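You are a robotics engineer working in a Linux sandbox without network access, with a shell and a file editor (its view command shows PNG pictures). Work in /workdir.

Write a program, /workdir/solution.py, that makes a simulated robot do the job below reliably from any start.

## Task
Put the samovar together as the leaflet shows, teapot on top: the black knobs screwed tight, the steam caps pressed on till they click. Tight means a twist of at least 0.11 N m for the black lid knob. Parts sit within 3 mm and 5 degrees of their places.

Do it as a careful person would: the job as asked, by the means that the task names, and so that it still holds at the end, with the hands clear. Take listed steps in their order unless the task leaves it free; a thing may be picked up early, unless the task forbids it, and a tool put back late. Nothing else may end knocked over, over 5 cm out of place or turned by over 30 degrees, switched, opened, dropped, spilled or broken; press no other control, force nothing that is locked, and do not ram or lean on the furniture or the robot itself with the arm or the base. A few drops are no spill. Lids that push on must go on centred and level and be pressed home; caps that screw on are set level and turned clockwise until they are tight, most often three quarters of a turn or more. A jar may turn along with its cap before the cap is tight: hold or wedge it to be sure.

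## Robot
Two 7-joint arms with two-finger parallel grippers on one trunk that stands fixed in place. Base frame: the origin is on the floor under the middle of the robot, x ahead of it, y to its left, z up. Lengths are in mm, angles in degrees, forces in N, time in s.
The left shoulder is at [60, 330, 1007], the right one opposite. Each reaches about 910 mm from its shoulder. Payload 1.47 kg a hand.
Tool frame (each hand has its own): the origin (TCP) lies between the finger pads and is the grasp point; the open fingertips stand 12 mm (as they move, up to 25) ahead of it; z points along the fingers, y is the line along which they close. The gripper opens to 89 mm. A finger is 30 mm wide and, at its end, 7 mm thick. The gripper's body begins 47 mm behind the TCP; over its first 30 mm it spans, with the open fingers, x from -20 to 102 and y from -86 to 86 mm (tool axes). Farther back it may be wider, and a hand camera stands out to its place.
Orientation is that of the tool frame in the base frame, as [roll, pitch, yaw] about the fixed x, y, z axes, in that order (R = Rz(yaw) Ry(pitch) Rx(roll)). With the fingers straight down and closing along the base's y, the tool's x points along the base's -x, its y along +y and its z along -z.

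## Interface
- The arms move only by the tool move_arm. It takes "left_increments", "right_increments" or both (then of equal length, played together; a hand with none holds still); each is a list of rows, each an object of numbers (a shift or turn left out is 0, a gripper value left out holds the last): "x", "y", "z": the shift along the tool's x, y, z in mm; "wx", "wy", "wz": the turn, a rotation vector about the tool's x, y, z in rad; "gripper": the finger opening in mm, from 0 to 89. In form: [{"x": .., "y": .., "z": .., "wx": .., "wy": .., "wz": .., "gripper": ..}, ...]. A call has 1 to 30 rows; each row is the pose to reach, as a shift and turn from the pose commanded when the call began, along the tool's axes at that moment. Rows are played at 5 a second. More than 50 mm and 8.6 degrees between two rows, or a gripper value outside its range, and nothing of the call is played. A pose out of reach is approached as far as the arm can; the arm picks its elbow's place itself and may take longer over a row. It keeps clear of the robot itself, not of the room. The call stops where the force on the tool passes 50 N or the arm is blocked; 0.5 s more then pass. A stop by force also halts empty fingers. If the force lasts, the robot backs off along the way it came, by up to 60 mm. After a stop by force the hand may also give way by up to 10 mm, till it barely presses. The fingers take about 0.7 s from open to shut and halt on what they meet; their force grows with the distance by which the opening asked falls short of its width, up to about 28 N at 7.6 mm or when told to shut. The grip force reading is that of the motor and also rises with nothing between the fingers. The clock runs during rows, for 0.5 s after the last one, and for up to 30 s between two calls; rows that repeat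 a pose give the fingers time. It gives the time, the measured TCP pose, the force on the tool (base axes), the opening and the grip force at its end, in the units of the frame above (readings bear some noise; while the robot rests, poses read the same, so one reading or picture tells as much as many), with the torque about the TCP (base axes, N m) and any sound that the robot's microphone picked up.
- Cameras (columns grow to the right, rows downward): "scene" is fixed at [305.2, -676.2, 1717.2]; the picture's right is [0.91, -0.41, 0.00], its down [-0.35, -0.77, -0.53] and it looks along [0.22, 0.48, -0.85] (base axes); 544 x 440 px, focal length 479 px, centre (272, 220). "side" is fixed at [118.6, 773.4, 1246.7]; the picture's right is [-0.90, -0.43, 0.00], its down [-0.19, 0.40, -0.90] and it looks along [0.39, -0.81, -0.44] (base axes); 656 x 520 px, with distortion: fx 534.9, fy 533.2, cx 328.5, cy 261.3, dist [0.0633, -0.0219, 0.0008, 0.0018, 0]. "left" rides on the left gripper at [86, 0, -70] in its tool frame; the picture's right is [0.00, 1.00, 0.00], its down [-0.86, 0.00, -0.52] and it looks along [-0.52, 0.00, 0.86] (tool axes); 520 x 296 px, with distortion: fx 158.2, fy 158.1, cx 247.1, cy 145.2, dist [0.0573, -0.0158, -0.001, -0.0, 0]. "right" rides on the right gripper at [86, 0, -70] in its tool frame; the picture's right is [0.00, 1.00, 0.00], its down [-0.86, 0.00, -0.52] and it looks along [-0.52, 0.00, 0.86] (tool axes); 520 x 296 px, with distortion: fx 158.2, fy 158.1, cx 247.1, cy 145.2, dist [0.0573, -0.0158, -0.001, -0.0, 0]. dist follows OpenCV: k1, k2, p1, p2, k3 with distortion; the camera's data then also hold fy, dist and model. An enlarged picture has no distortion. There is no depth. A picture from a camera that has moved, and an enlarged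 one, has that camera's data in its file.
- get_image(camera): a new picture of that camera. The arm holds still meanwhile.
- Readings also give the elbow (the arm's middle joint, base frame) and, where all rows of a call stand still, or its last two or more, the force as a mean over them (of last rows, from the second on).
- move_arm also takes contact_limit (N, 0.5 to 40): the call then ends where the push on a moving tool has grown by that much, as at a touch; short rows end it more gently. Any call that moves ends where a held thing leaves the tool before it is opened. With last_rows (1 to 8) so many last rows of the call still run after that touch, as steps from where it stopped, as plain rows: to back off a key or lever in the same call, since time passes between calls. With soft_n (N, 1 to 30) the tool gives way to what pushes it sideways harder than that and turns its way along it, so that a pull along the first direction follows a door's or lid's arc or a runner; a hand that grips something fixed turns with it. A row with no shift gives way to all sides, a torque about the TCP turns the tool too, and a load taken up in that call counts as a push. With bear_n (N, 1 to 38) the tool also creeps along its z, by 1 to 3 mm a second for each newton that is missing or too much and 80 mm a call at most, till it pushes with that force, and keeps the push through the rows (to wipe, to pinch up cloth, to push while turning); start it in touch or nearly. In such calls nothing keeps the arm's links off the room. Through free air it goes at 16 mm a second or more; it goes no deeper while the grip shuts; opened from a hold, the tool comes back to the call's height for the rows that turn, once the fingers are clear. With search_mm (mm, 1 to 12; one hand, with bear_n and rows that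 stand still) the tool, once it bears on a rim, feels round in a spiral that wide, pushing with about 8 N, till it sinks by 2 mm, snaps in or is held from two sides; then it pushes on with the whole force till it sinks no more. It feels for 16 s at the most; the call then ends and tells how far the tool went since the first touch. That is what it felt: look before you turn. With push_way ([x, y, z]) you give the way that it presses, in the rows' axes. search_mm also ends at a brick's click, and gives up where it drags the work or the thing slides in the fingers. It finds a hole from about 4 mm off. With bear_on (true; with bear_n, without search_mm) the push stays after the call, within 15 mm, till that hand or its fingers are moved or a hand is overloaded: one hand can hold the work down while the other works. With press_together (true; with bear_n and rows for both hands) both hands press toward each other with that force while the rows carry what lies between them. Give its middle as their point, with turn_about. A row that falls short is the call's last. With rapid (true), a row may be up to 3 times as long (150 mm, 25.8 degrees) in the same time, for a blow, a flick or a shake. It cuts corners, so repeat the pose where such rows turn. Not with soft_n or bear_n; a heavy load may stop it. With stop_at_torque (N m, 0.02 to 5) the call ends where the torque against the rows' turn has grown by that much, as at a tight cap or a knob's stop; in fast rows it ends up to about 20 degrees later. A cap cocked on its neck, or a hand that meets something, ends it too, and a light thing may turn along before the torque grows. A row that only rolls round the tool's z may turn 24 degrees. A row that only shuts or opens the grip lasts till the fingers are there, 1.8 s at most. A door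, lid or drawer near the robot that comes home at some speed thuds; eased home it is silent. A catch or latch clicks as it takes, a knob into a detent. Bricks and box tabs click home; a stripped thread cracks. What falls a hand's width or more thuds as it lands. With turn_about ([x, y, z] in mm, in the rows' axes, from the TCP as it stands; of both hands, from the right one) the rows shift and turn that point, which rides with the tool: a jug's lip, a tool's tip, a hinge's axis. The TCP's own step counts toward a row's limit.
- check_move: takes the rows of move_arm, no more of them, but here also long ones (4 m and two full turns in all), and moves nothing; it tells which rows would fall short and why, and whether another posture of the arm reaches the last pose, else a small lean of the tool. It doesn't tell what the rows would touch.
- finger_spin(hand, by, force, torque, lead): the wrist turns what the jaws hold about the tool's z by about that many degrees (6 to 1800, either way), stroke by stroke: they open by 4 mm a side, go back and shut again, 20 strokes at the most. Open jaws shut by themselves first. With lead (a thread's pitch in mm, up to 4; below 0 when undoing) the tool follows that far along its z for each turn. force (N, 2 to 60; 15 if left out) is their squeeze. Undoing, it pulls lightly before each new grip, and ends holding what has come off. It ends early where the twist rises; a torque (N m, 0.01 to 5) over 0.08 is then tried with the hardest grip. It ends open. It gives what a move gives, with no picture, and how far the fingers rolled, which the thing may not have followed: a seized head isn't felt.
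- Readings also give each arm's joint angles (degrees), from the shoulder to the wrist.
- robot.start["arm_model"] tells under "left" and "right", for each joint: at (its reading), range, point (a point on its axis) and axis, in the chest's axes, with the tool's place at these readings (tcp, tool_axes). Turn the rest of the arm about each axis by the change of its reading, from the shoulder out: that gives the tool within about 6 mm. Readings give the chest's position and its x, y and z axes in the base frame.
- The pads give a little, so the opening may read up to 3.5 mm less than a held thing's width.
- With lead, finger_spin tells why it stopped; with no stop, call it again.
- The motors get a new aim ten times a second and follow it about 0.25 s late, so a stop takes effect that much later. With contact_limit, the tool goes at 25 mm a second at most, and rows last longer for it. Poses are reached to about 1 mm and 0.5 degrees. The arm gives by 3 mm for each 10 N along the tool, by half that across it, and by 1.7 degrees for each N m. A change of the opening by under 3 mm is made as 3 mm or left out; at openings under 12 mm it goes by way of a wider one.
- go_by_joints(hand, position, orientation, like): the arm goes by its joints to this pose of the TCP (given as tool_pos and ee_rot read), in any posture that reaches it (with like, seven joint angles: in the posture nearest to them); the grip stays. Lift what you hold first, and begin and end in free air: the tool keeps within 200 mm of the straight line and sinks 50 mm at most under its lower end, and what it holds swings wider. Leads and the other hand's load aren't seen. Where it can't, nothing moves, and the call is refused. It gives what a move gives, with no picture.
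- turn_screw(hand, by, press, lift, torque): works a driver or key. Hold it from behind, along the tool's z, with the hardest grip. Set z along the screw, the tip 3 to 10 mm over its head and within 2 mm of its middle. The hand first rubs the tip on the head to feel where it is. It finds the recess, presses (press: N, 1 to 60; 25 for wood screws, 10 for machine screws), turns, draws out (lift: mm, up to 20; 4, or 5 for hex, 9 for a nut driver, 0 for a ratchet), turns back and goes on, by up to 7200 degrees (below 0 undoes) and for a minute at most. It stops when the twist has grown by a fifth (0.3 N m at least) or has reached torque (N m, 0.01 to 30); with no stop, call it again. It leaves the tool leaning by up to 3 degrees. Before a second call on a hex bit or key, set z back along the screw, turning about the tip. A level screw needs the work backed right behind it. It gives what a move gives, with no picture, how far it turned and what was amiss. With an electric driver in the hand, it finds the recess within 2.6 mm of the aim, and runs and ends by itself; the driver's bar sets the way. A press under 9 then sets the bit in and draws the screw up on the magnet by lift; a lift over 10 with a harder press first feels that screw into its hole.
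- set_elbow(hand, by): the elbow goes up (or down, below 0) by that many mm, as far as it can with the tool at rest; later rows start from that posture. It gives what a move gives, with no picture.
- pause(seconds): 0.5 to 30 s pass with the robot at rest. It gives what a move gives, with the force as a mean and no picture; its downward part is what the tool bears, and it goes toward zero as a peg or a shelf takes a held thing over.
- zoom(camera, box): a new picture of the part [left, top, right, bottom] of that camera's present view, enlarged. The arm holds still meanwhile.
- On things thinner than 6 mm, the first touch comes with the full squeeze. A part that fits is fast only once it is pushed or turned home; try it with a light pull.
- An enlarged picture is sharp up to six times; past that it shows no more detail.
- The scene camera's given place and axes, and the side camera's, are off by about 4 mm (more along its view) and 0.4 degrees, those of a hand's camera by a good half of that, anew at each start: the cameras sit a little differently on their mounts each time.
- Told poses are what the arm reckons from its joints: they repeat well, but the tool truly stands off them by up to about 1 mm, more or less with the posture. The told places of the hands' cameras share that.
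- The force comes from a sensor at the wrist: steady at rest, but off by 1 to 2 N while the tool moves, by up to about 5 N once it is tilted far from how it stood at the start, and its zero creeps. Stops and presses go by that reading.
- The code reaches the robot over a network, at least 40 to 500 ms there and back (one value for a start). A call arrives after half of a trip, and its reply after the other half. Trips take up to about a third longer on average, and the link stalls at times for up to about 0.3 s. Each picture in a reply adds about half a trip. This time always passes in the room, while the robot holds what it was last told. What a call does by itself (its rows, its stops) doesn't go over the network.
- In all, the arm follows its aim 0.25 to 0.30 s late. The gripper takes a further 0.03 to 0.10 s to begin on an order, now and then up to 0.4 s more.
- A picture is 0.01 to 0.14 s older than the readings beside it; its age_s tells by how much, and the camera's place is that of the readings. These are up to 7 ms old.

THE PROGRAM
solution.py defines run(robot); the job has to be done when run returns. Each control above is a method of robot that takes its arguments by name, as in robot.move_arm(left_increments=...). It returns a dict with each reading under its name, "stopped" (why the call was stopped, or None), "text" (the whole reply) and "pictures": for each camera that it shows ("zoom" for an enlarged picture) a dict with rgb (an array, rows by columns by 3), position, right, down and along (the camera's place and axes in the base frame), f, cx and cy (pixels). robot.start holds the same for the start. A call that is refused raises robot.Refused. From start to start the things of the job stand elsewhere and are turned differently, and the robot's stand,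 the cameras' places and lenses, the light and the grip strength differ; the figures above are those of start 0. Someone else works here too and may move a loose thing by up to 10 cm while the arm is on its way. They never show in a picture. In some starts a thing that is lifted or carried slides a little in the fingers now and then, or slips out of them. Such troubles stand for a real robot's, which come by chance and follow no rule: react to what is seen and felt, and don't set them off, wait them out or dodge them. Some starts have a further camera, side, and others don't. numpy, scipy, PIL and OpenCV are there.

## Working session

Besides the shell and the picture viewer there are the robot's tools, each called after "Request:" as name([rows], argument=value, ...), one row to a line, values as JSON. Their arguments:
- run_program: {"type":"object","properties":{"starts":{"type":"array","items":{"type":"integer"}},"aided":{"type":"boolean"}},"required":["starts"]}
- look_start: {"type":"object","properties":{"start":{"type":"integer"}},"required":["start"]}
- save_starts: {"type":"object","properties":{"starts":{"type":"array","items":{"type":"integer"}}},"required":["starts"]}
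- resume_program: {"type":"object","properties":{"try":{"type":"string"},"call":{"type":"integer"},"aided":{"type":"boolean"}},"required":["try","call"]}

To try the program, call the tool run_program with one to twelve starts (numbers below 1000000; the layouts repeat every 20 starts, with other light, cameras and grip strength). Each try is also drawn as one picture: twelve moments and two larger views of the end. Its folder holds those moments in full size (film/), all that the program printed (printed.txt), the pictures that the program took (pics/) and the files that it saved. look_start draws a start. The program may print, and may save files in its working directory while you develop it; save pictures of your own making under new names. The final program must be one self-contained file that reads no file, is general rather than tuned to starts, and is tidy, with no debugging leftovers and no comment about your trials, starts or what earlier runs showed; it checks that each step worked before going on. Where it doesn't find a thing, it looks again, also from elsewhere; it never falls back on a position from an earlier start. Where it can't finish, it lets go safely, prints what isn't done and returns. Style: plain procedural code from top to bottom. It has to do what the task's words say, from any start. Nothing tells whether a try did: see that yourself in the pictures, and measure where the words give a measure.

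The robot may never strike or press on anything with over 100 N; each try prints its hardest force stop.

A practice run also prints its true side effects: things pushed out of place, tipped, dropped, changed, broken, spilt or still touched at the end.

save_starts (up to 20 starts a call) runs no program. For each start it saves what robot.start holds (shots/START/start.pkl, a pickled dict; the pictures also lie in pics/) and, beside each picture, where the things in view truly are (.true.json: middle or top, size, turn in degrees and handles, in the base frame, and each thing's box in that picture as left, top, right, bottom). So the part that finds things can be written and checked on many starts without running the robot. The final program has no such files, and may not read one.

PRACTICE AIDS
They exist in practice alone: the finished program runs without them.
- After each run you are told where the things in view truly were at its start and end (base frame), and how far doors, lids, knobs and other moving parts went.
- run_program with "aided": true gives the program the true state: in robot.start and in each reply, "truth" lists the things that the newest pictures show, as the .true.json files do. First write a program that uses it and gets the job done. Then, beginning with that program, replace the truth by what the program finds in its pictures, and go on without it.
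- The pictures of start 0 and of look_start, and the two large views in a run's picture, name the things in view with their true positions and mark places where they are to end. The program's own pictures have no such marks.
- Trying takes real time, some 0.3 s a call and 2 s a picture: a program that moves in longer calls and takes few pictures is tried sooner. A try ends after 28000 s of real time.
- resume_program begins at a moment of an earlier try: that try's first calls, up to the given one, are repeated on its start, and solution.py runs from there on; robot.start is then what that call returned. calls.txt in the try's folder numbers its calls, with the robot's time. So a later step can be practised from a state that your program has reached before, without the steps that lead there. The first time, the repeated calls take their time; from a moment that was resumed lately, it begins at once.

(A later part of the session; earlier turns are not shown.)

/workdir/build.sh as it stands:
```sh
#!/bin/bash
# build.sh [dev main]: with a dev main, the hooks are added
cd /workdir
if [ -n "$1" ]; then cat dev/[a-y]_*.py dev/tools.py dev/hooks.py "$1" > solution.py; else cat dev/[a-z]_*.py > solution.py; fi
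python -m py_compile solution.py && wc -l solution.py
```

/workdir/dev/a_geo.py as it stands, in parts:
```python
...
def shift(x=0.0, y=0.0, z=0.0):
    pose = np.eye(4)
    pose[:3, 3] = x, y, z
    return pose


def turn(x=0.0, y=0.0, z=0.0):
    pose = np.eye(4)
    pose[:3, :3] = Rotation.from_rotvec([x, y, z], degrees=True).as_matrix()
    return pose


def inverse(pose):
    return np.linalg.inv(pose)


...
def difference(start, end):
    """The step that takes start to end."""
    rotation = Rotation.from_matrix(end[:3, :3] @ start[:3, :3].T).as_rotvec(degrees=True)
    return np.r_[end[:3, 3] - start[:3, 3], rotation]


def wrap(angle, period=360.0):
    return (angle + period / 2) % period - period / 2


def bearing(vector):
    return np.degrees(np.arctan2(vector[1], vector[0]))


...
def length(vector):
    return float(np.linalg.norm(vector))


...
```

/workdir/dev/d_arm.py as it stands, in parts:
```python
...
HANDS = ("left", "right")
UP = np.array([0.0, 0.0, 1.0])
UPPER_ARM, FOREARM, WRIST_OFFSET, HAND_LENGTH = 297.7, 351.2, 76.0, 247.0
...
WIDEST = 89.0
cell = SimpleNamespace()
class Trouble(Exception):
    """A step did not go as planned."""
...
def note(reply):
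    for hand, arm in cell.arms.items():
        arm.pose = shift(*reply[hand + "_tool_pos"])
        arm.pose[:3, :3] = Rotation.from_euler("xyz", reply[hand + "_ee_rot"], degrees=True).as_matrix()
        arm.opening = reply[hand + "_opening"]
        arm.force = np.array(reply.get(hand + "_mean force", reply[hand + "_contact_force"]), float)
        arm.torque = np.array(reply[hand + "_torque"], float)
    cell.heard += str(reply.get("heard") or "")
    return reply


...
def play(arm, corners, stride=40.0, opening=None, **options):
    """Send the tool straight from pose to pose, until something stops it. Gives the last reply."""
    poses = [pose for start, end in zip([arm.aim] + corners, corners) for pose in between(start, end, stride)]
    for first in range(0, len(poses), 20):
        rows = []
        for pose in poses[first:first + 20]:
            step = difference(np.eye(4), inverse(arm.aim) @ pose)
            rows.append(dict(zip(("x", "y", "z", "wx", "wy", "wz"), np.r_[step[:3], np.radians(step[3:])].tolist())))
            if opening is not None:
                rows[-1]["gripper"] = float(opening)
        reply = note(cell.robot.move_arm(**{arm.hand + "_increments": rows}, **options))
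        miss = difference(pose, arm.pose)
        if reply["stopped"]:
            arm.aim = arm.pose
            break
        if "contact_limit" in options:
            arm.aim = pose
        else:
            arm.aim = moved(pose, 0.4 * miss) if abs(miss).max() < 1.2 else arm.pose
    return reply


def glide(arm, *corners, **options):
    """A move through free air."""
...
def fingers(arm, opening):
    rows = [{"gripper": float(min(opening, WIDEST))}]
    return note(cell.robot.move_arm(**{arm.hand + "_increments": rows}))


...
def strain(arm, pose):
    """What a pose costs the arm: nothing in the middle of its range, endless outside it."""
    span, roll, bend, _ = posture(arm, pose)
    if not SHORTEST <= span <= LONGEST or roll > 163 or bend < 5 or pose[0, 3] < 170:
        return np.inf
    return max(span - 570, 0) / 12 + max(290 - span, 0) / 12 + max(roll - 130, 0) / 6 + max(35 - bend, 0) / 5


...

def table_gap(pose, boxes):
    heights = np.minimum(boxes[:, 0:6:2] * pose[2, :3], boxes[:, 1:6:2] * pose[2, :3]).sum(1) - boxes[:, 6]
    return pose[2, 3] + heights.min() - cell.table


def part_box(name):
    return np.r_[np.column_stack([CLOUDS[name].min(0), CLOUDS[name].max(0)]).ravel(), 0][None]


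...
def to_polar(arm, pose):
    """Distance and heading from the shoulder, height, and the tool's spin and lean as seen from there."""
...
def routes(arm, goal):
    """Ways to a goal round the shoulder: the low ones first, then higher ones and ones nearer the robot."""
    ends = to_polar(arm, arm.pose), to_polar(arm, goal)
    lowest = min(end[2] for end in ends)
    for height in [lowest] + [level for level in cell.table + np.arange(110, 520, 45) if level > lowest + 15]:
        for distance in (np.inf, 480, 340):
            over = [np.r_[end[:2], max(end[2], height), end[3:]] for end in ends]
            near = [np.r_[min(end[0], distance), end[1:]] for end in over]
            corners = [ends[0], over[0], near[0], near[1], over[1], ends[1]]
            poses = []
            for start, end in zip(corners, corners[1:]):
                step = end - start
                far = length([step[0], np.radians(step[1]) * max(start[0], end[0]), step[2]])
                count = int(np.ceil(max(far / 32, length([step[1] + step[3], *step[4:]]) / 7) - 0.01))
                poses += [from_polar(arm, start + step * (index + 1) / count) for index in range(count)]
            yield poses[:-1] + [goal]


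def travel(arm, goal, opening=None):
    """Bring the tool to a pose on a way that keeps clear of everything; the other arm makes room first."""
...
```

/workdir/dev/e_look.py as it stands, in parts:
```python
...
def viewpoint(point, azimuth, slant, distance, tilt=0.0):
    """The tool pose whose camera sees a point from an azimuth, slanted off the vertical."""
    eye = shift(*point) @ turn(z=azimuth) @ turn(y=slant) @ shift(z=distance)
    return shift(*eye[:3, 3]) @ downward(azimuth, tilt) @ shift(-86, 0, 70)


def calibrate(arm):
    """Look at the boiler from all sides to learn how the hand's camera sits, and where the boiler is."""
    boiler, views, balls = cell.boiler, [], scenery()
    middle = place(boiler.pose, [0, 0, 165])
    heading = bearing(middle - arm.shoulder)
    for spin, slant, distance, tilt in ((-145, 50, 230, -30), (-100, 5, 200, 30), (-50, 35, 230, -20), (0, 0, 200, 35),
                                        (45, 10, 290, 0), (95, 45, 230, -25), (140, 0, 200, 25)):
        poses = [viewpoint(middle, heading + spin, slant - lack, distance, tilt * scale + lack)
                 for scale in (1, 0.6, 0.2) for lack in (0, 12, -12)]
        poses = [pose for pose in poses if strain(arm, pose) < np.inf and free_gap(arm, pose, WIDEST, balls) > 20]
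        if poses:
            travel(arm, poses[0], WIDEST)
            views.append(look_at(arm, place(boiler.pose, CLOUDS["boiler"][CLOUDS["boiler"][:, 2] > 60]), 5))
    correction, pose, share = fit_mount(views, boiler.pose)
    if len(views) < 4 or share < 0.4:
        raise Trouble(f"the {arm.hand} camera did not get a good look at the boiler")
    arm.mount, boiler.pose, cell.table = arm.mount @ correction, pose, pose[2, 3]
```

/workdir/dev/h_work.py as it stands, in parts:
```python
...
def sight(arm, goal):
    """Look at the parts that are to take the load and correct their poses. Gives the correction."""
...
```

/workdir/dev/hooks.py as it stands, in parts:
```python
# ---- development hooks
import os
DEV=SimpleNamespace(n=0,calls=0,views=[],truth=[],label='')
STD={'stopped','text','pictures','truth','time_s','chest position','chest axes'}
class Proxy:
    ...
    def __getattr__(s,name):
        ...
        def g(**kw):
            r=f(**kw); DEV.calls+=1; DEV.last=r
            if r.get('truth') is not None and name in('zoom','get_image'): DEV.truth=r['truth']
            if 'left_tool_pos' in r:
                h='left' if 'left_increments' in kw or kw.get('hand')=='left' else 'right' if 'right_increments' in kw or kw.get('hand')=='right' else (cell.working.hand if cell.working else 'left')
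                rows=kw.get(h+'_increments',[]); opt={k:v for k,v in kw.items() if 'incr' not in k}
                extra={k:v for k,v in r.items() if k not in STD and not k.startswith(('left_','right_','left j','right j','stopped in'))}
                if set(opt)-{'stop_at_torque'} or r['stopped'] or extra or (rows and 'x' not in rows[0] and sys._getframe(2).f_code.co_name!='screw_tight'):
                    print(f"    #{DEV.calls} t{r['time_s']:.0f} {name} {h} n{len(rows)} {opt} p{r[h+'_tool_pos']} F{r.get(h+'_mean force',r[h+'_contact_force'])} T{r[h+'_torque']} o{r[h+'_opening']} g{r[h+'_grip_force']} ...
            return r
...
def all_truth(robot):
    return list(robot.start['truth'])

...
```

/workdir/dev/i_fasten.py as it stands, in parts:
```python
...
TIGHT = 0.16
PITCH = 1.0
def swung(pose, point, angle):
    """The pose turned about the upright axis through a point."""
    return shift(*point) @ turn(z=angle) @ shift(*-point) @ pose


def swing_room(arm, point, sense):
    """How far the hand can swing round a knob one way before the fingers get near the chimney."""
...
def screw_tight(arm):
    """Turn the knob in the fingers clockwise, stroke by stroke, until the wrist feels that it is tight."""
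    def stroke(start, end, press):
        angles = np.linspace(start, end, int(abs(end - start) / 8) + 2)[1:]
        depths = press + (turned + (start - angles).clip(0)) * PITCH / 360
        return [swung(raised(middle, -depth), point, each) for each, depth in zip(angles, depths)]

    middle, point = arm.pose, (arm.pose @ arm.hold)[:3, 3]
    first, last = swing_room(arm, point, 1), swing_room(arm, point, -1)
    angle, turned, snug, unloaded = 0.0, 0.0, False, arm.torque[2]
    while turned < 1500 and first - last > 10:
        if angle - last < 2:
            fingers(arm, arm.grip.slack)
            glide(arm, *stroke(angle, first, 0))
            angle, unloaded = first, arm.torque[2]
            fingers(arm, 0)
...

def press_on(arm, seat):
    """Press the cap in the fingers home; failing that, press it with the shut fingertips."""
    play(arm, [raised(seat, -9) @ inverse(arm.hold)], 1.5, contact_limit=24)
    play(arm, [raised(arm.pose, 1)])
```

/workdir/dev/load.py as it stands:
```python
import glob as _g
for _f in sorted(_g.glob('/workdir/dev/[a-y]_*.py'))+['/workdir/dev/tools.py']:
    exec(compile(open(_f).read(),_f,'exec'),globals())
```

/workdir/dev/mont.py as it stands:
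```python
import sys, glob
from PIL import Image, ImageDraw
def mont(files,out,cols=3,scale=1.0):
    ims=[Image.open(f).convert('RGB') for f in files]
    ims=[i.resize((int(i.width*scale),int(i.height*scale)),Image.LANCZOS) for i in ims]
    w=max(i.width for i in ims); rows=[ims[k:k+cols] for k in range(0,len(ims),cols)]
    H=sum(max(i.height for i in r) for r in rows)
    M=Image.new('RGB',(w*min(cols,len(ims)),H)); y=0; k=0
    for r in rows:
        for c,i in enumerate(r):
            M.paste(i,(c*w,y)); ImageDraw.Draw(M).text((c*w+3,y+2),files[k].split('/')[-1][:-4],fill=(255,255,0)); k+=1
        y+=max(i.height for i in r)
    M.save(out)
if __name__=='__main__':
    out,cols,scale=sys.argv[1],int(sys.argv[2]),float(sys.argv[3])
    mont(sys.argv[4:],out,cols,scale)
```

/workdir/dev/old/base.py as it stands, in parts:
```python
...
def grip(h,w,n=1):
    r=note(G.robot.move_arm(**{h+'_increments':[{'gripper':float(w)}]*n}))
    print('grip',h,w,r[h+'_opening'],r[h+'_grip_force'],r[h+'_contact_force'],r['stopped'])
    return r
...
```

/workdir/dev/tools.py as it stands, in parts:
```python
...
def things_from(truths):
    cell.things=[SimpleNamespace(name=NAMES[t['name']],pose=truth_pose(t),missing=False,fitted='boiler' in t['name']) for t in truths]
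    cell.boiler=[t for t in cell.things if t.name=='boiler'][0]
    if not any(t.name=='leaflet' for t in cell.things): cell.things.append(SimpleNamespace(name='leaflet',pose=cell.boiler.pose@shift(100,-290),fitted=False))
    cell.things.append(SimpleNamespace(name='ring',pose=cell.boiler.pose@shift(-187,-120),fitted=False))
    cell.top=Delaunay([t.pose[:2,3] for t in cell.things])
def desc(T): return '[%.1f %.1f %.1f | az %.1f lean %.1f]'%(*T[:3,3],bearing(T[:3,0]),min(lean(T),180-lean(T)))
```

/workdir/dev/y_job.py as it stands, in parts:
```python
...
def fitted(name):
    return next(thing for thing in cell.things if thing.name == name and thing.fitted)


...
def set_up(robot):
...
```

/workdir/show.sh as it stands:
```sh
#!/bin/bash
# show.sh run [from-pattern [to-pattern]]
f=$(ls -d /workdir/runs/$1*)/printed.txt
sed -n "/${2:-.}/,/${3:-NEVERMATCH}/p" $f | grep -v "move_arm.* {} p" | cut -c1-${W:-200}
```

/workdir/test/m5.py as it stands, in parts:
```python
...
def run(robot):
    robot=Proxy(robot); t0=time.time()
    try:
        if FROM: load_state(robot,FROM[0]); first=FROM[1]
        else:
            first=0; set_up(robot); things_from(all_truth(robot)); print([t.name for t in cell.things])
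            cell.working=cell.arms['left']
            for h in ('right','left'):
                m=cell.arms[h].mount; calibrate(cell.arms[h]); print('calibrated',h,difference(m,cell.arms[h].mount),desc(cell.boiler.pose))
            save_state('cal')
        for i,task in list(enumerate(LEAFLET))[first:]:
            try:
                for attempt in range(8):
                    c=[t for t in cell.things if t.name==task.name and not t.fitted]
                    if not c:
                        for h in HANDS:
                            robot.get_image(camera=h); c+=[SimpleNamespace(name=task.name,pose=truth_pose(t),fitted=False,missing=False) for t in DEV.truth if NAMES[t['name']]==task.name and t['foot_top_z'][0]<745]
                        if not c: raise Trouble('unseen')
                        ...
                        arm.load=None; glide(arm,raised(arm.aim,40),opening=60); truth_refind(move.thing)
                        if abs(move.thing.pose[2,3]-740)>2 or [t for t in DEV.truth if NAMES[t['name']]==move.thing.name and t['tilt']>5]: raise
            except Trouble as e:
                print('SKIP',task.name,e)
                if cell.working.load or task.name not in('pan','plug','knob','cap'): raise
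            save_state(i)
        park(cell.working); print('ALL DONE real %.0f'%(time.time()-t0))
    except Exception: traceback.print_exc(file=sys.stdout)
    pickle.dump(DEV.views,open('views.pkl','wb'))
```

View /workdir/pics/m.png

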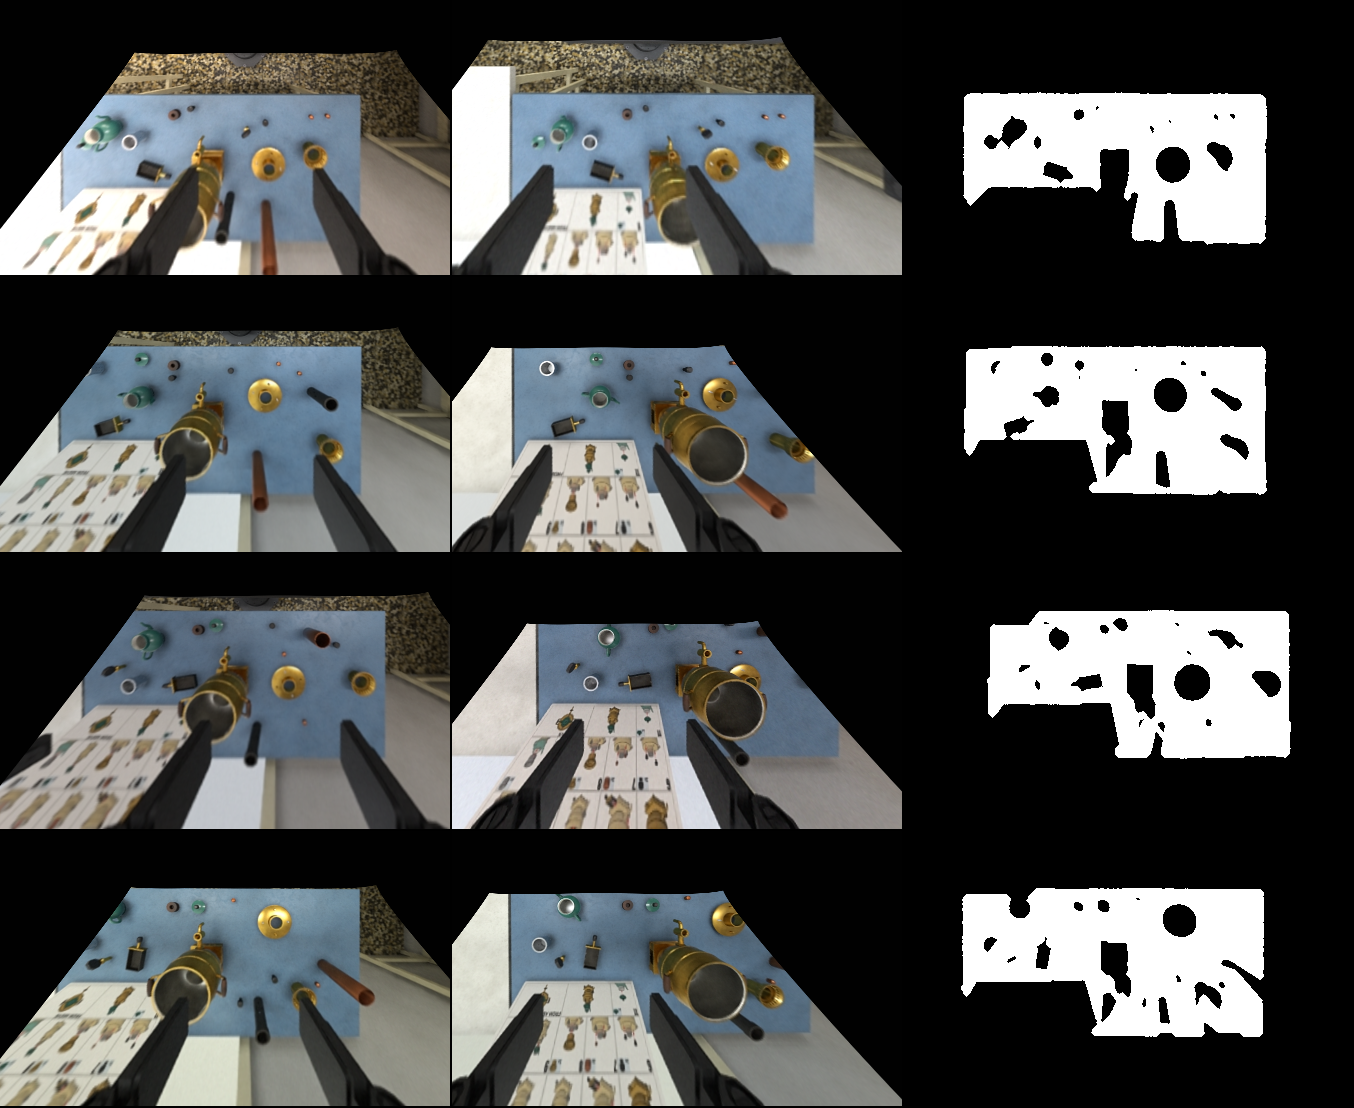

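```bash
cd /workdir; python - <<'E'
import re
p='dev/d_arm.py'; s=open(p).read()
s=s.replace('''        arm.opening = reply[hand + "_opening"]
''','''        arm.opening, arm.joints = reply[hand + "_opening"], np.array(reply[hand + "_joint angles"], float)
''')
s=s.replace('''        if reply["stopped"]:
            arm.aim = arm.pose
            break
''','''        if reply["stopped"] or abs(miss).max() > 15:
            arm.aim = arm.pose
            break
''')
s=s.replace('''    ends = to_polar(arm, arm.pose), to_polar(arm, goal)
''','''    ends = to_polar(arm, arm.pose), to_polar(arm, goal)
    roll = arm.joints[6] * np.sign(arm.shoulder[1])
    ends[0][3] = roll + wrap(ends[0][3] - roll)
''')
open(p,'w').write(s)
p='dev/hooks.py'; s=open(p).read()
s=s.replace("DEV=SimpleNamespace(n=0,","DEV=SimpleNamespace(joints=[],n=0,")
s=s.replace("""                rows=kw.get(h+'_increments',[])""","""                DEV.joints.append((DEV.calls,name,h,r[h+'_tool_pos'],r[h+'_ee_rot'],r[h+'_joint angles'],r[h+'_elbow'],r['time_s']))
                rows=kw.get(h+'_increments',[])""")
open(p,'w').write(s)
E
cat > test/m6.py <<'E'
import traceback
def run(robot):
    robot=Proxy(robot); t0=time.time(); views=[]
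    try:
        set_up(robot); things_from(all_truth(robot)); b=cell.boiler.pose[:3,3]
        for h,ys in (('left',(150,450)),('right',(-150,-450))):
            arm=cell.arms[h]
            for x,y in ((-125,ys[0]),(175,ys[0]),(175,ys[1]),(-125,ys[1])):
                p=b+[x,y,0]; hd=bearing(p-arm.shoulder)
                pose=min((viewpoint(p,hd,s,430/np.cos(np.radians(s)),15-s) for s in range(-40,21,5)),key=lambda q:strain(arm,q)+length(q[:2,3]+86*q[:2,0]-p[:2])/60)
                if not views:
                    rows=[]
                    for q in (pose,shift(400)@pose,arm.pose@turn(z=60),arm.pose@turn(z=-60)):
                        st=difference(np.eye(4),inverse(arm.aim)@q); rows.append(dict(zip(("x","y","z","wx","wy","wz"),np.r_[st[:3],np.radians(st[3:])].tolist())))
                    for rr in (rows[:1],rows[:2],rows[2:3],rows[3:]):
                        c=robot.check_move(left_increments=rr); print({k:v for k,v in c.items() if k!='truth'})
                travel(arm,pose,WIDEST); print(h,x,y,desc(pose),arm.joints)
                z=robot.zoom(camera=h,box=[110,10,384,166])['pictures']['zoom']; views.append((dict(z,camera=arm.pose@arm.mount),h,arm.pose,DEV.truth))
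        print(robot.zoom(camera=h,box=[150,10,300,160])['pictures']['zoom']['rgb'].shape,robot.zoom(camera=h,box=[150,10,230,160])['pictures']['zoom']['rgb'].shape)
        print('real %.0f'%(time.time()-t0))
    except Exception: traceback.print_exc(file=sys.stdout)
    pickle.dump((views,DEV.joints,robot.start),open('survey.pkl','wb'))
E
./build.sh test/m6.py
```

```text
1404 solution.py
```

Request:
run_program(starts=[1], aided=true)

```text
start 1: the program ran to its end; ended at 40 s after 25 calls; force stops 0; side effects: none; picture: runs/017_start1/film.png
truly, at the start (base frame, mm): ash pan middle [585.0, -435.0, 749.0], turned 107.0 degrees; samovar tap plug middle [666.0, -87.0, 769.0], turned 86.0 degrees; copper fire tube middle [708.0, 126.0, 812.0], turned -171.0 degrees; charcoal basket middle [453.0, 340.0, 796.0], turned 76.0 degrees; brass samovar lid middle [467.0, 156.0, 755.0], turned 74.0 degrees; brass teapot crown middle [648.0, 386.0, 765.0], turned -127.0 degrees; green teapot middle [466.0, -313.0, 771.0], turned -102.0 degrees; tea strainer middle [361.0, -502.0, 762.0], turned 40.0 degrees; green teapot lid middle [327.0, -327.0, 755.0], turned -152.0 degrees; black lid knob middle [397.0, -201.0, 753.0], turned 180.0 degrees; black lid knob middle [368.0, 24.0, 753.0], turned -179.0 degrees; copper steam cap middle [343.0, 209.0, 748.0], turned -80.0 degrees; copper steam cap middle [380.0, 291.0, 748.0], turned 68.0 degrees; brass samovar boiler middle [508.0, -60.0, 827.0], turned -90.0 degrees; samovar leaflet middle [744.0, -390.0, 873.0], turned -90.0 degrees
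truly, at the end (base frame, mm): ash pan middle [585.0, -435.0, 749.0], turned 107.0 degrees; samovar tap plug middle [666.0, -87.0, 769.0], turned 86.0 degrees; copper fire tube middle [708.0, 126.0, 812.0], turned -171.0 degrees; charcoal basket middle [453.0, 340.0, 796.0], turned 76.0 degrees; brass samovar lid middle [467.0, 156.0, 755.0], turned 74.0 degrees; brass teapot crown middle [648.0, 386.0, 765.0], turned -127.0 degrees; green teapot middle [466.0, -313.0, 771.0], turned -102.0 degrees; tea strainer middle [361.0, -502.0, 762.0], turned 40.0 degrees; green teapot lid middle [327.0, -327.0, 755.0], turned -152.0 degrees; black lid knob middle [397.0, -201.0, 753.0], turned 180.0 degrees; black lid knob middle [368.0, 24.0, 753.0], turned -179.0 degrees; copper steam cap middle [343.0, 209.0, 748.0], turned -80.0 degrees; copper steam cap middle [380.0, 291.0, 748.0], turned 68.0 degrees
{'stopped': None, 'text': 'every row is in reach', 'every row is in reach': '', 'pictures': {}}
{'stopped': None, 'text': 'every row is in reach', 'every row is in reach': '', 'pictures': {}}
{'stopped': None, 'text': 'every row is in reach', 'every row is in reach': '', 'pictures': {}}
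{'stopped': None, 'text': 'every row is in reach', 'every row is in reach': '', 'pictures': {}}
left -125 150 [341.1 142.4 1074.8 | az -33.7 lean 20.0] [ 11.2 -46.4  15.9 142.   16.2  64.1 -14.3]
left 175 150 [630.9 122.3 1074.8 | az -20.0 lean 20.0] [ 0.6 10.2 21.4 94.3 -5.1 56.3  3.2]
left 175 450 [625.6 381.4 1074.8 | az 5.2 lean 20.0] [-13.3   1.5   8.1 104.3  -0.2  53.9   0.1]
left -125 450 [326.5 374.5 1074.8 | az 9.5 lean 20.0] [-15.4 -59.9   3.3 149.1   4.7  71.1  -4.6]
right -125 -150 [330.1 -239.9 1074.8 | az 18.4 lean 20.0] [  4.6 -57.4   8.5 147.9  10.5  69.5  -9.9]
right 175 -150 [626.7 -226.9 1074.8 | az 10.3 lean 20.0] [ -3.3   3.5  13.8 102.   -0.8  54.5   0.4]
right 175 -450 [628.5 -485.1 1074.8 | az -15.3 lean 20.0] [-15.9   6.    0.6  98.7   0.   55.4  -0.2]
right -125 -450 [335.2 -467.7 1074.8 | az -26.6 lean 20.0] [-23.8 -51.7  -1.7 146.3  -2.1  65.2   1.8]
(295, 520, 3) (295, 520, 3)
real 38
```

```bash
cd /workdir; python dev/mont.py pics/m.png 3 1.25 $(ls runs/017_start1/pics/*zoom.png | head -8)
```

```text
(no output)
```

View /workdir/pics/m.png

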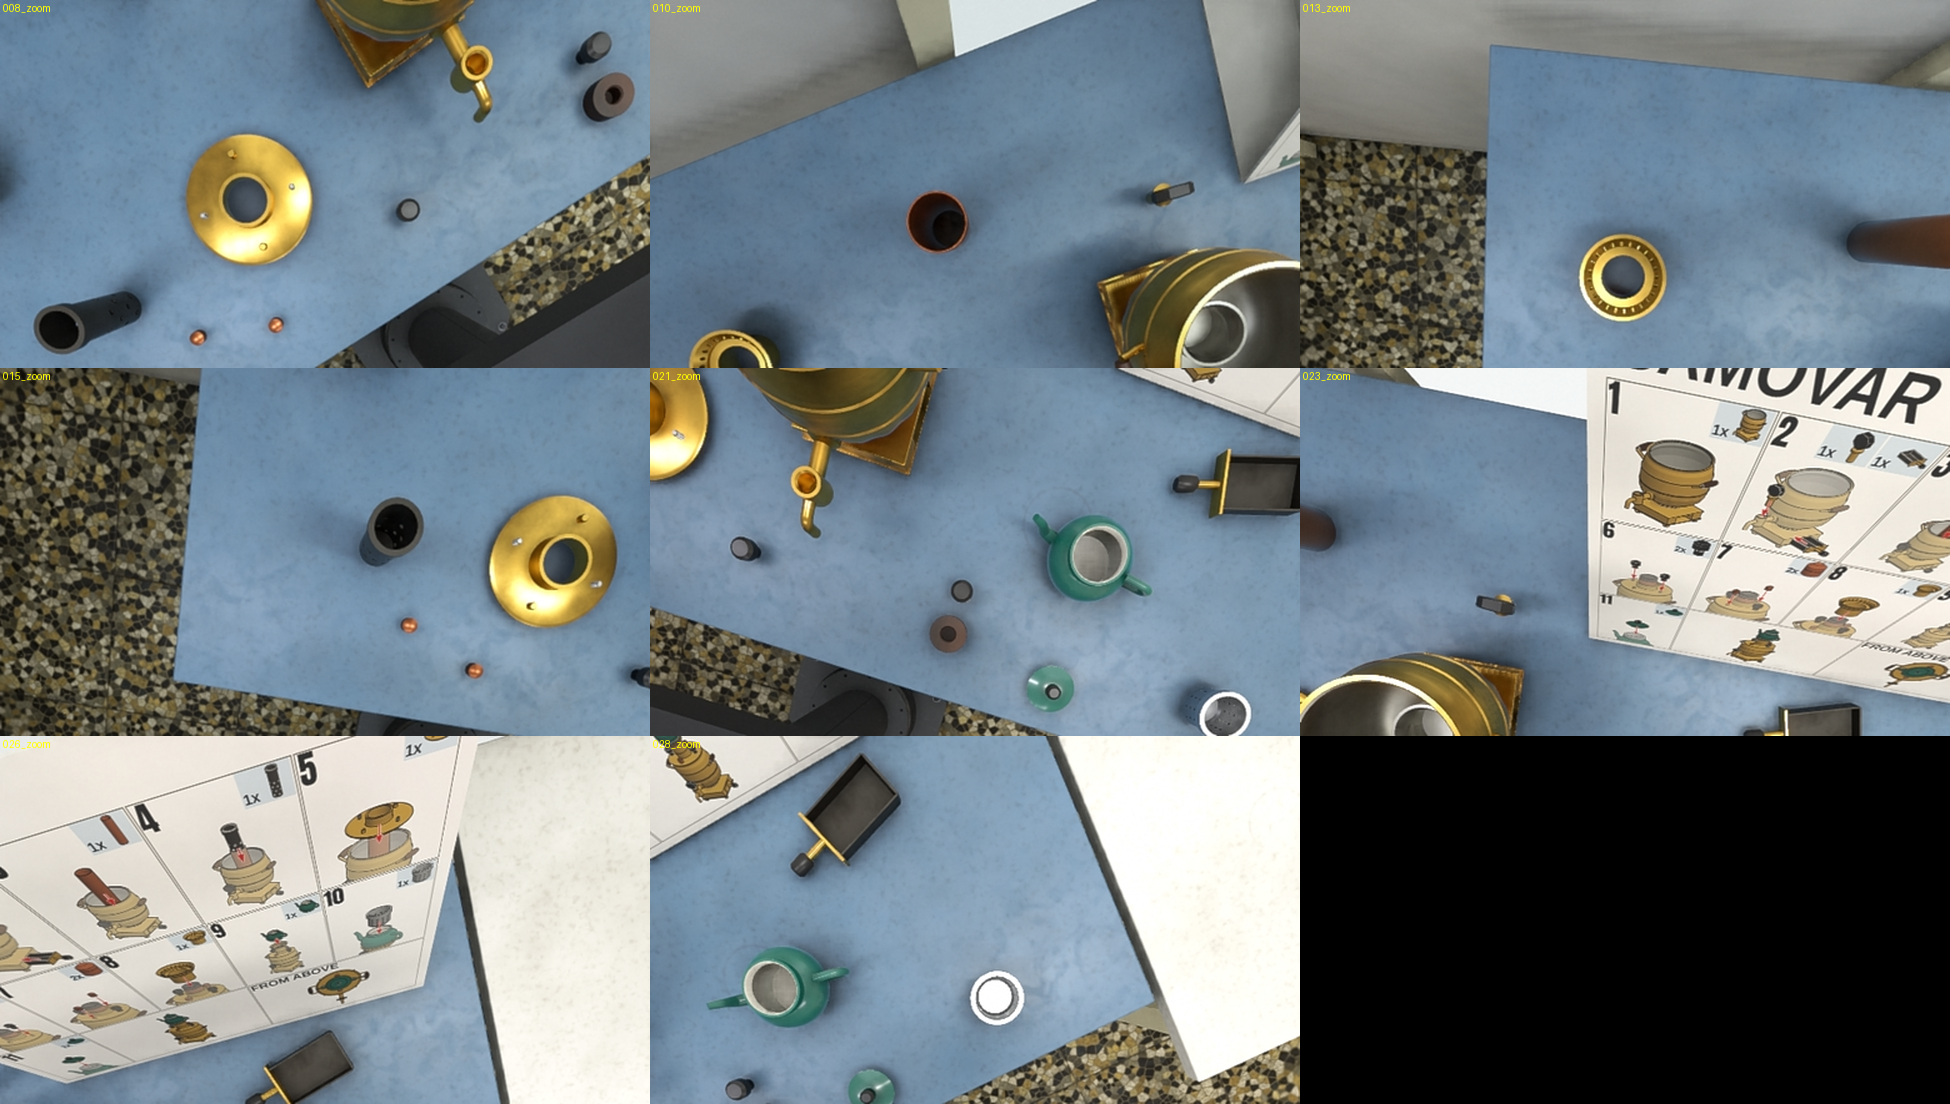

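```bash
cd /workdir; for r in 016_start6 016_start8 016_start2; do echo == $r; grep -h "turned\|stop_at" runs/$r/printed.txt | cut -c1-150 | awk '/stop_at/{print; n=0; next} {n++; if(n<3) print; last[n%4]=$0} END{}' | head -12; grep -B5 -h "sight knob" runs/$r/printed.txt | grep turned | cut -c1-130 | head -12; done; python - <<'E'
exec(open('dev/load.py').read())
views,j,st=pickle.load(open('runs/017_start1/survey.pkl','rb'))
v=views[2][0]
for px in ((2,108),(148,121)):
    d=v['camera'][:3,:3]@[(px[0]-v['cx'])/v['f'],(px[1]-v['cy'])/v['f'],1]; e=v['camera'][:3,3]; print(e-d*e[2]/d[2])
E
```

```text
== 016_start6
    #161 t369 move_arm left n6 {'stop_at_torque': 0.05} p[544.9, -15.6, 957.6] F[0.7, 0.2, -0.8] T[-0.07, 0.05, -0.01] o22.9 g28.1 stopped in row 3 (l
   turned 6 angle -6 44 -44 [544.9 -15.6 957.6] [ 0.7  0.2 -0.8] [-0.07  0.05 -0.01] -0.01
   turned 9 angle -9 44 -44 [544.6 -15.6 957.6] [-0.5 -0.4 -0.5] [0.03 0.03 0.02] -0.01
   turned 1066 angle -21 44 -44 [543.3 -15.4 954.5] [-2.5  2.4 -0.1] [-0.01 -0.08  0.12] 0.0
   turned 1070 angle -24 44 -44 [542.2 -15.2 954.7] [-1.7  1.8 -0.4] [-0.04 -0.05  0.09] 0.0
   turned 1072 angle -27 44 -44 [541.4 -14.7 954.9] [-2.6  2.2 -0.4] [-0.07  0.    0.15] 0.0
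   turned 1075 angle -30 44 -44 [541.3 -14.7 954.7] [-4.5  2.8 -0.3] [-0.01 -0.01  0.2 ] 0.0
== 016_start8
    #190 t444 move_arm right n9 {'stop_at_torque': 0.05} p[543.8, 42.0, 959.8] F[-0.3, -0.2, 0.6] T[-0.02, 0.01, 0.03] o22.8 g22.8 stopped in row 3 (r
   turned 454 angle 22 32 -36 [543.8  42.  959.8] [-0.3 -0.2  0.6] [-0.02  0.01  0.03] 0.0
   turned 457 angle 19 32 -36 [545.3  42.5 960. ] [ 0.1  0.  -0.1] [-0.02 -0.05  0.02] 0.0
    #462 t832 move_arm left n9 {'stop_at_torque': 0.05} p[545.7, -60.9, 961.1] F[0.3, -0.4, 1.1] T[-0.01, -0.02, 0.0] o22.4 g23.2 stopped in row 6 (le
   turned 62 angle 2 32 -32 [545.7 -60.9 961.1] [ 0.3 -0.4  1.1] [-0.01 -0.02  0.  ] 0.01
   turned 65 angle -0 32 -32 [545.3 -60.9 961.1] [-0.1 -0.3  1.1] [-0.06  0.16  0.03] 0.01
   turned 1063 angle 24 32 -36 [544.6  42.5 958.2] [ 3.3  1.9 -0.3] [-0.03 -0.02  0.13] 0.02
   turned 1066 angle 20 32 -36 [544.7  42.5 958.6] [ 3.9  2.  -0.6] [-0.02  0.02  0.15] 0.02
   turned 1069 angle 18 32 -36 [544.8  41.9 958.7] [ 3.4  1.7 -0.1] [-0.06  0.03  0.16] 0.02
   turned 1072 angle 15 32 -36 [545.3  41.9 958.3] [3.2 1.2 0.2] [-0.06  0.06  0.19] 0.02
   turned 1065 angle 2 32 -32 [544.8 -62.  958.1] [-2.1 -0.1 -0.3] [0.03 0.11 0.1 ] -0.01
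   turned 1068 angle -1 32 -32 [544.8 -61.9 957.9] [-2.9 -0.1  0.1] [0.03 0.06 0.13] -0.01
   turned 1071 angle -4 32 -32 [544.3 -61.3 957.8] [-2.6 -1.1  0.2] [0.05 0.11 0.14] -0.01
   turned 1074 angle -7 32 -32 [544.1 -61.5 957.5] [-3.3 -1.2 -0.4] [-0.01  0.14  0.17] -0.01
== 016_start2
    #213 t460 move_arm right n11 {'stop_at_torque': 0.05} p[493.3, -14.1, 956.2] F[1.4, 0.6, 1.3] T[-0.07, 0.06, -0.12] o22.7 g27.9 stopped in row 11 
   turned 1061 angle -22 44 -36 [493.3 -14.1 956.2] [1.4 0.6 1.3] [-0.07  0.06 -0.12] 0.0
   turned 1064 angle -25 44 -36 [493.2 -13.8 956.2] [0.2 0.9 0.5] [-0.1   0.    0.01] 0.0
   turned 1061 angle -22 44 -36 [493.3 -14.1 956.2] [1.4 0.6 1.3] [-0.07  0.06 -0.12] 0.0
   turned 1064 angle -25 44 -36 [493.2 -13.8 956.2] [0.2 0.9 0.5] [-0.1   0.    0.01] 0.0
   turned 1067 angle -27 44 -36 [492.8 -13.7 956.3] [-1.5  1.   0.1] [-0.03  0.04  0.14] 0.0
   turned 1069 angle -30 44 -36 [492.9 -13.9 956.4] [-3.6 -0.3  1. ] [-0.07  0.05  0.17] 0.0
[ 899.25 1321.25    0.  ]
[903.43 806.6    0.  ]
```

```bash
cd /workdir; python - <<'E'
p='dev/i_fasten.py'; s=open(p).read()
a=s.index('    middle, point = arm.pose'); b=s.index('def press_on')
s=s[:a]+'''    def twist():
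        return arm.torque[2] + np.cross(arm.pose[:3, 3] - point, arm.force)[2] / 1000

    middle, point = arm.pose, (arm.pose @ arm.hold)[:3, 3]
    first, last = swing_room(arm, point, 1), swing_room(arm, point, -1)
    angle, turned, careful, unloaded = 0.0, 0.0, 0, twist()
    while turned < 1500 and first - last > 10:
        if angle - last < 2:
            fingers(arm, arm.grip.slack)
            glide(arm, *stroke(angle, first, 0))
            angle, unloaded = first, twist()
            fingers(arm, 0)
            if abs(arm.opening - arm.grip.width) > 4:
                raise Trouble("it left the fingers")
        if careful > 0:
            play(arm, stroke(angle, angle - 3, 0) * 2)
            careful -= 1
        elif play(arm, stroke(angle, last, 0.4), stop_at_torque=0.06)["stopped"]:
            careful = 3
        now = difference(middle, arm.pose)[5]
        angle, turned = now, turned + angle - now
        if careful: print('   turned %.0f angle %.0f'%(turned,angle),first,last,arm.pose[:3,3],arm.force,arm.torque,'%.3f'%(twist()-unloaded))
        if twist() - unloaded >= TIGHT:
            arm.hold = inverse(arm.pose) @ shift(*point[:2], point[2] - turned * PITCH / 360) @ turn(z=now)
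            return
        if twist() - unloaded > 0.05:
            careful = 3
    raise Trouble("it does not get tight")


def square_lid(arm, goal):
    """Tightening a knob turns the lid a little: lead it back by that knob."""
    lid = fitted("lid")
    for _ in range(3):
        fingers(arm, arm.grip.slack)
        sight(arm, goal)
        angle = np.clip(wrap(bearing(cell.boiler.pose[:3, 0]) - bearing(lid.pose[:3, 0]), 180), -6, 6)
        if abs(angle) < 1.2:
            return
        back = swung(np.eye(4), lid.pose[:3, 3], angle)
        fingers(arm, 0)
        play(arm, [back @ arm.aim] * 3, contact_limit=10)
        for thing in cell.things:
            if thing.fitted and thing.name in goal.guides:
                thing.pose = back @ thing.pose


'''+s[b:]
open(p,'w').write(s)
p='dev/d_arm.py'; s=open(p).read()
a=s.index('def table_gap'); b=s.index('def part_box')
s=s[:a]+'''def extent(pose, boxes, way):
    """How far along a direction the boxes at a pose reach."""
    local = way @ pose[:3, :3]
    return way @ pose[:3, 3] + (np.maximum(boxes[:, 0:6:2] * local, boxes[:, 1:6:2] * local).sum(1) + boxes[:, 6]).max()


def table_gap(pose, boxes):
    """How far the boxes are from the table's top and from the wall behind it."""
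    return min(-extent(pose, boxes, -UP) - cell.table, cell.wall - extent(pose, boxes, AHEAD))


'''+s[b:]
s=s.replace('UP = np.array([0.0, 0.0, 1.0])','AHEAD, UP = np.array([1.0, 0.0, 0.0]), np.array([0.0, 0.0, 1.0])')
open(p,'w').write(s)
p='dev/e_look.py'; s=open(p).read()
s=s.replace('''for scale in (1, 0.6, 0.2) for lack in (0, 12, -12)]''','''for scale in (1, 0.6, 0.2) for lack in (0, 12, -12, 24, -24, 36)]''')
open(p,'w').write(s)
p='dev/tools.py'; s=open(p).read()
s=s.replace("    cell.top=Delaunay([t.pose[:2,3] for t in cell.things])","    cell.top=Delaunay(cell.boiler.pose[:2,3]+[(-235,-560),(285,-560),(285,560),(-235,560)]); cell.wall=cell.boiler.pose[0,3]+325")
open(p,'w').write(s)
p='test/m5.py'; s=open(p).read()
s=s.replace("""            cell.working=cell.arms['left']
            for h in ('right','left'):
                m=cell.arms[h].mount; calibrate(cell.arms[h]); print('calibrated',h,difference(m,cell.arms[h].mount),desc(cell.boiler.pose))
""","""            cell.working=cell.arms['left']; b=cell.boiler.pose[:3,3].copy(); views=[]
            for h,ys in (('right',(-150,-450)),('left',(150,450))):
                arm=cell.arms[h]
                for x,y in ((-125,ys[1]),(100,ys[1]),(175,ys[0]),(-125,ys[0])):
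                    p=b+[x,y,0]; hd=bearing(p-arm.shoulder)
                    pose=min((viewpoint(p,hd,s,430/np.cos(np.radians(s)),15-s) for s in range(-40,21,5)),key=lambda q:strain(arm,q)+length(q[:2,3]+86*q[:2,0]-p[:2])/60)
                    travel(arm,pose,WIDEST)
                    z=robot.zoom(camera=h,box=[100,0,394,167])['pictures']['zoom']; views.append((dict(z,camera=arm.pose@arm.mount),h,arm.pose,DEV.truth))
                pickle.dump((views,robot.start),open('survey.pkl','wb'))
                m=cell.arms[h].mount; calibrate(cell.arms[h]); print('calibrated',h,difference(m,cell.arms[h].mount),desc(cell.boiler.pose))
""")
s=s.replace("except Exception: traceback.print_exc(file=sys.stdout)","except Exception as e: open('error.txt','w').write(traceback.format_exc()); print('ERROR',repr(e)[:200])")
s=s.replace("    pickle.dump(DEV.views,open('views.pkl','wb'))","    pickle.dump(DEV.views,open('views.pkl','wb')); pickle.dump(DEV.joints,open('joints.pkl','wb'))")
open(p,'w').write(s)
p='dev/hooks.py'; s=open(p).read()
s=s.replace("import os\n","""import os,builtins
LOG=open('log.txt','w',buffering=1)
def print(*a):
    builtins.print(*a,file=LOG)
    if str(a[0]).startswith(('TROUBLE','SKIP','ERROR','ALL DONE','Not done','Trouble','Done')): builtins.print(*a)
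""")
open(p,'w').write(s)
E
sed -i 's/printed.txt/log.txt/' show.sh; ./build.sh test/m5.py; export OMP_NUM_THREADS=1; (python test/plan.py 0 1 2 3 4 5 > /tmp/p1.txt & python test/plan.py 6 7 8 9 10 11 > /tmp/p2.txt; wait); cat /tmp/p1.txt /tmp/p2.txt | cut -c1-260
```

```text
1447 solution.py
0 [644.7 -60. ] plug:l0 pan:r0->0,-168 pan:r62 tube:l32 basket:l40 lid:r24 knob:r8 knob:r-8 cap:l24 cap:l-8 crown:l24 teapot:r16 strainer:r8 teapot lid:r24 27s
1 [544.7 -60. ] plug:r-8 teapot:r0->-138,-313 pan:r-12->0,-168 pan:r62 tube:l16 basket:l8 lid:r0 knob:l0 knob:r0 cap:r0 cap:l-8 crown:l8 teapot:r0 strainer:r8 teapot lid:l16 40s
2 [494.7  40. ] plug:r0 pan:r0->-80,-428 pan:r62 tube:l-8 basket:l8 lid:l0 knob:r8 knob:l-8 cap:l-8 cap:l-8 crown:l0 teapot:l0 strainer:r8 teapot lid:l0 36s
3 [494.7 -60. ] plug:r0 pan:r12->0,-208 pan:r62 tube:l8 basket:l8 lid:r0 knob:l-8 knob:l8 cap:l8 cap:l-8 crown:l0 teapot:r8 strainer:r-8 teapot lid:r-8 37s
4 [544.7  90. ] plug:r0 pan:r-12->0,-168 pan:r62 tube:l0 basket:l8 lid:l0 knob:l0 knob:l0 cap:l-8 cap:r-8 crown:l0 teapot:r16 strainer:l8 teapot lid:l-24 37s
5 [544.7 -10. ] plug:r0 strainer:r0->-103,-441 pan:r62 tube:l8 basket:l-8 lid:r0 knob:l0 knob:l8 cap:r8 cap:l-16 crown:l0 teapot:r8 strainer:r8 teapot lid:l16 35s
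6 [544.7  40. ] plug:r0 pan:r0->20,-188 pan:r62 tube:l0 basket:l8 lid:l0 knob:l0 knob:l0 cap:l0 cap:l-8 crown:l0 teapot:r8 strainer:r8 teapot lid:l8 35s
7 [444.7 -10. ] plug:l0 teapot lid:l0->-88,-204 pan:r-12->0,-168 pan:r62 tube:l0 basket:l8 lid:r0 knob:r0 knob:l0 cap:r-8 cap:r-8 crown:l-8 teapot:r-8 strainer:l8 teapot lid:l0 39s
8 [544.7 -10. ] plug:l0 strainer:r0->-63,-439 pan:r62 tube:l8 basket:l16 lid:r0 knob:r8 knob:l8 cap:r16 cap:r-8 crown:l0 teapot:r8 strainer:r8 teapot lid:r8 34s
9 [ 594.7 -110. ] plug:r-8 teapot:r0->-136,-341 pan:r62 tube:l24 basket:r24 lid:r0 knob:r8 knob:r-8 cap:r16 cap:l-8 crown:l24 teapot:r8 strainer:r8 teapot lid:r-16 33s
10 [494.7 -60. ] plug:l0 pan:r-12->20,-168 pan:r62 tube:r8 basket:r8 lid:r0 knob:l0 knob:l8 cap:r-8 cap:l-8 crown:l0 teapot:r0 strainer:r-8 teapot lid:r0 35s
11 [444.7 -60. ] plug:l-8 pan:r-12->0,-168 pan:r62 tube:l0 basket:r8 lid:l-8 knob:r0 knob:r0 cap:l0 cap:l-8 crown:l0 teapot:r0 strainer:r8 teapot lid:r-8 37s
```

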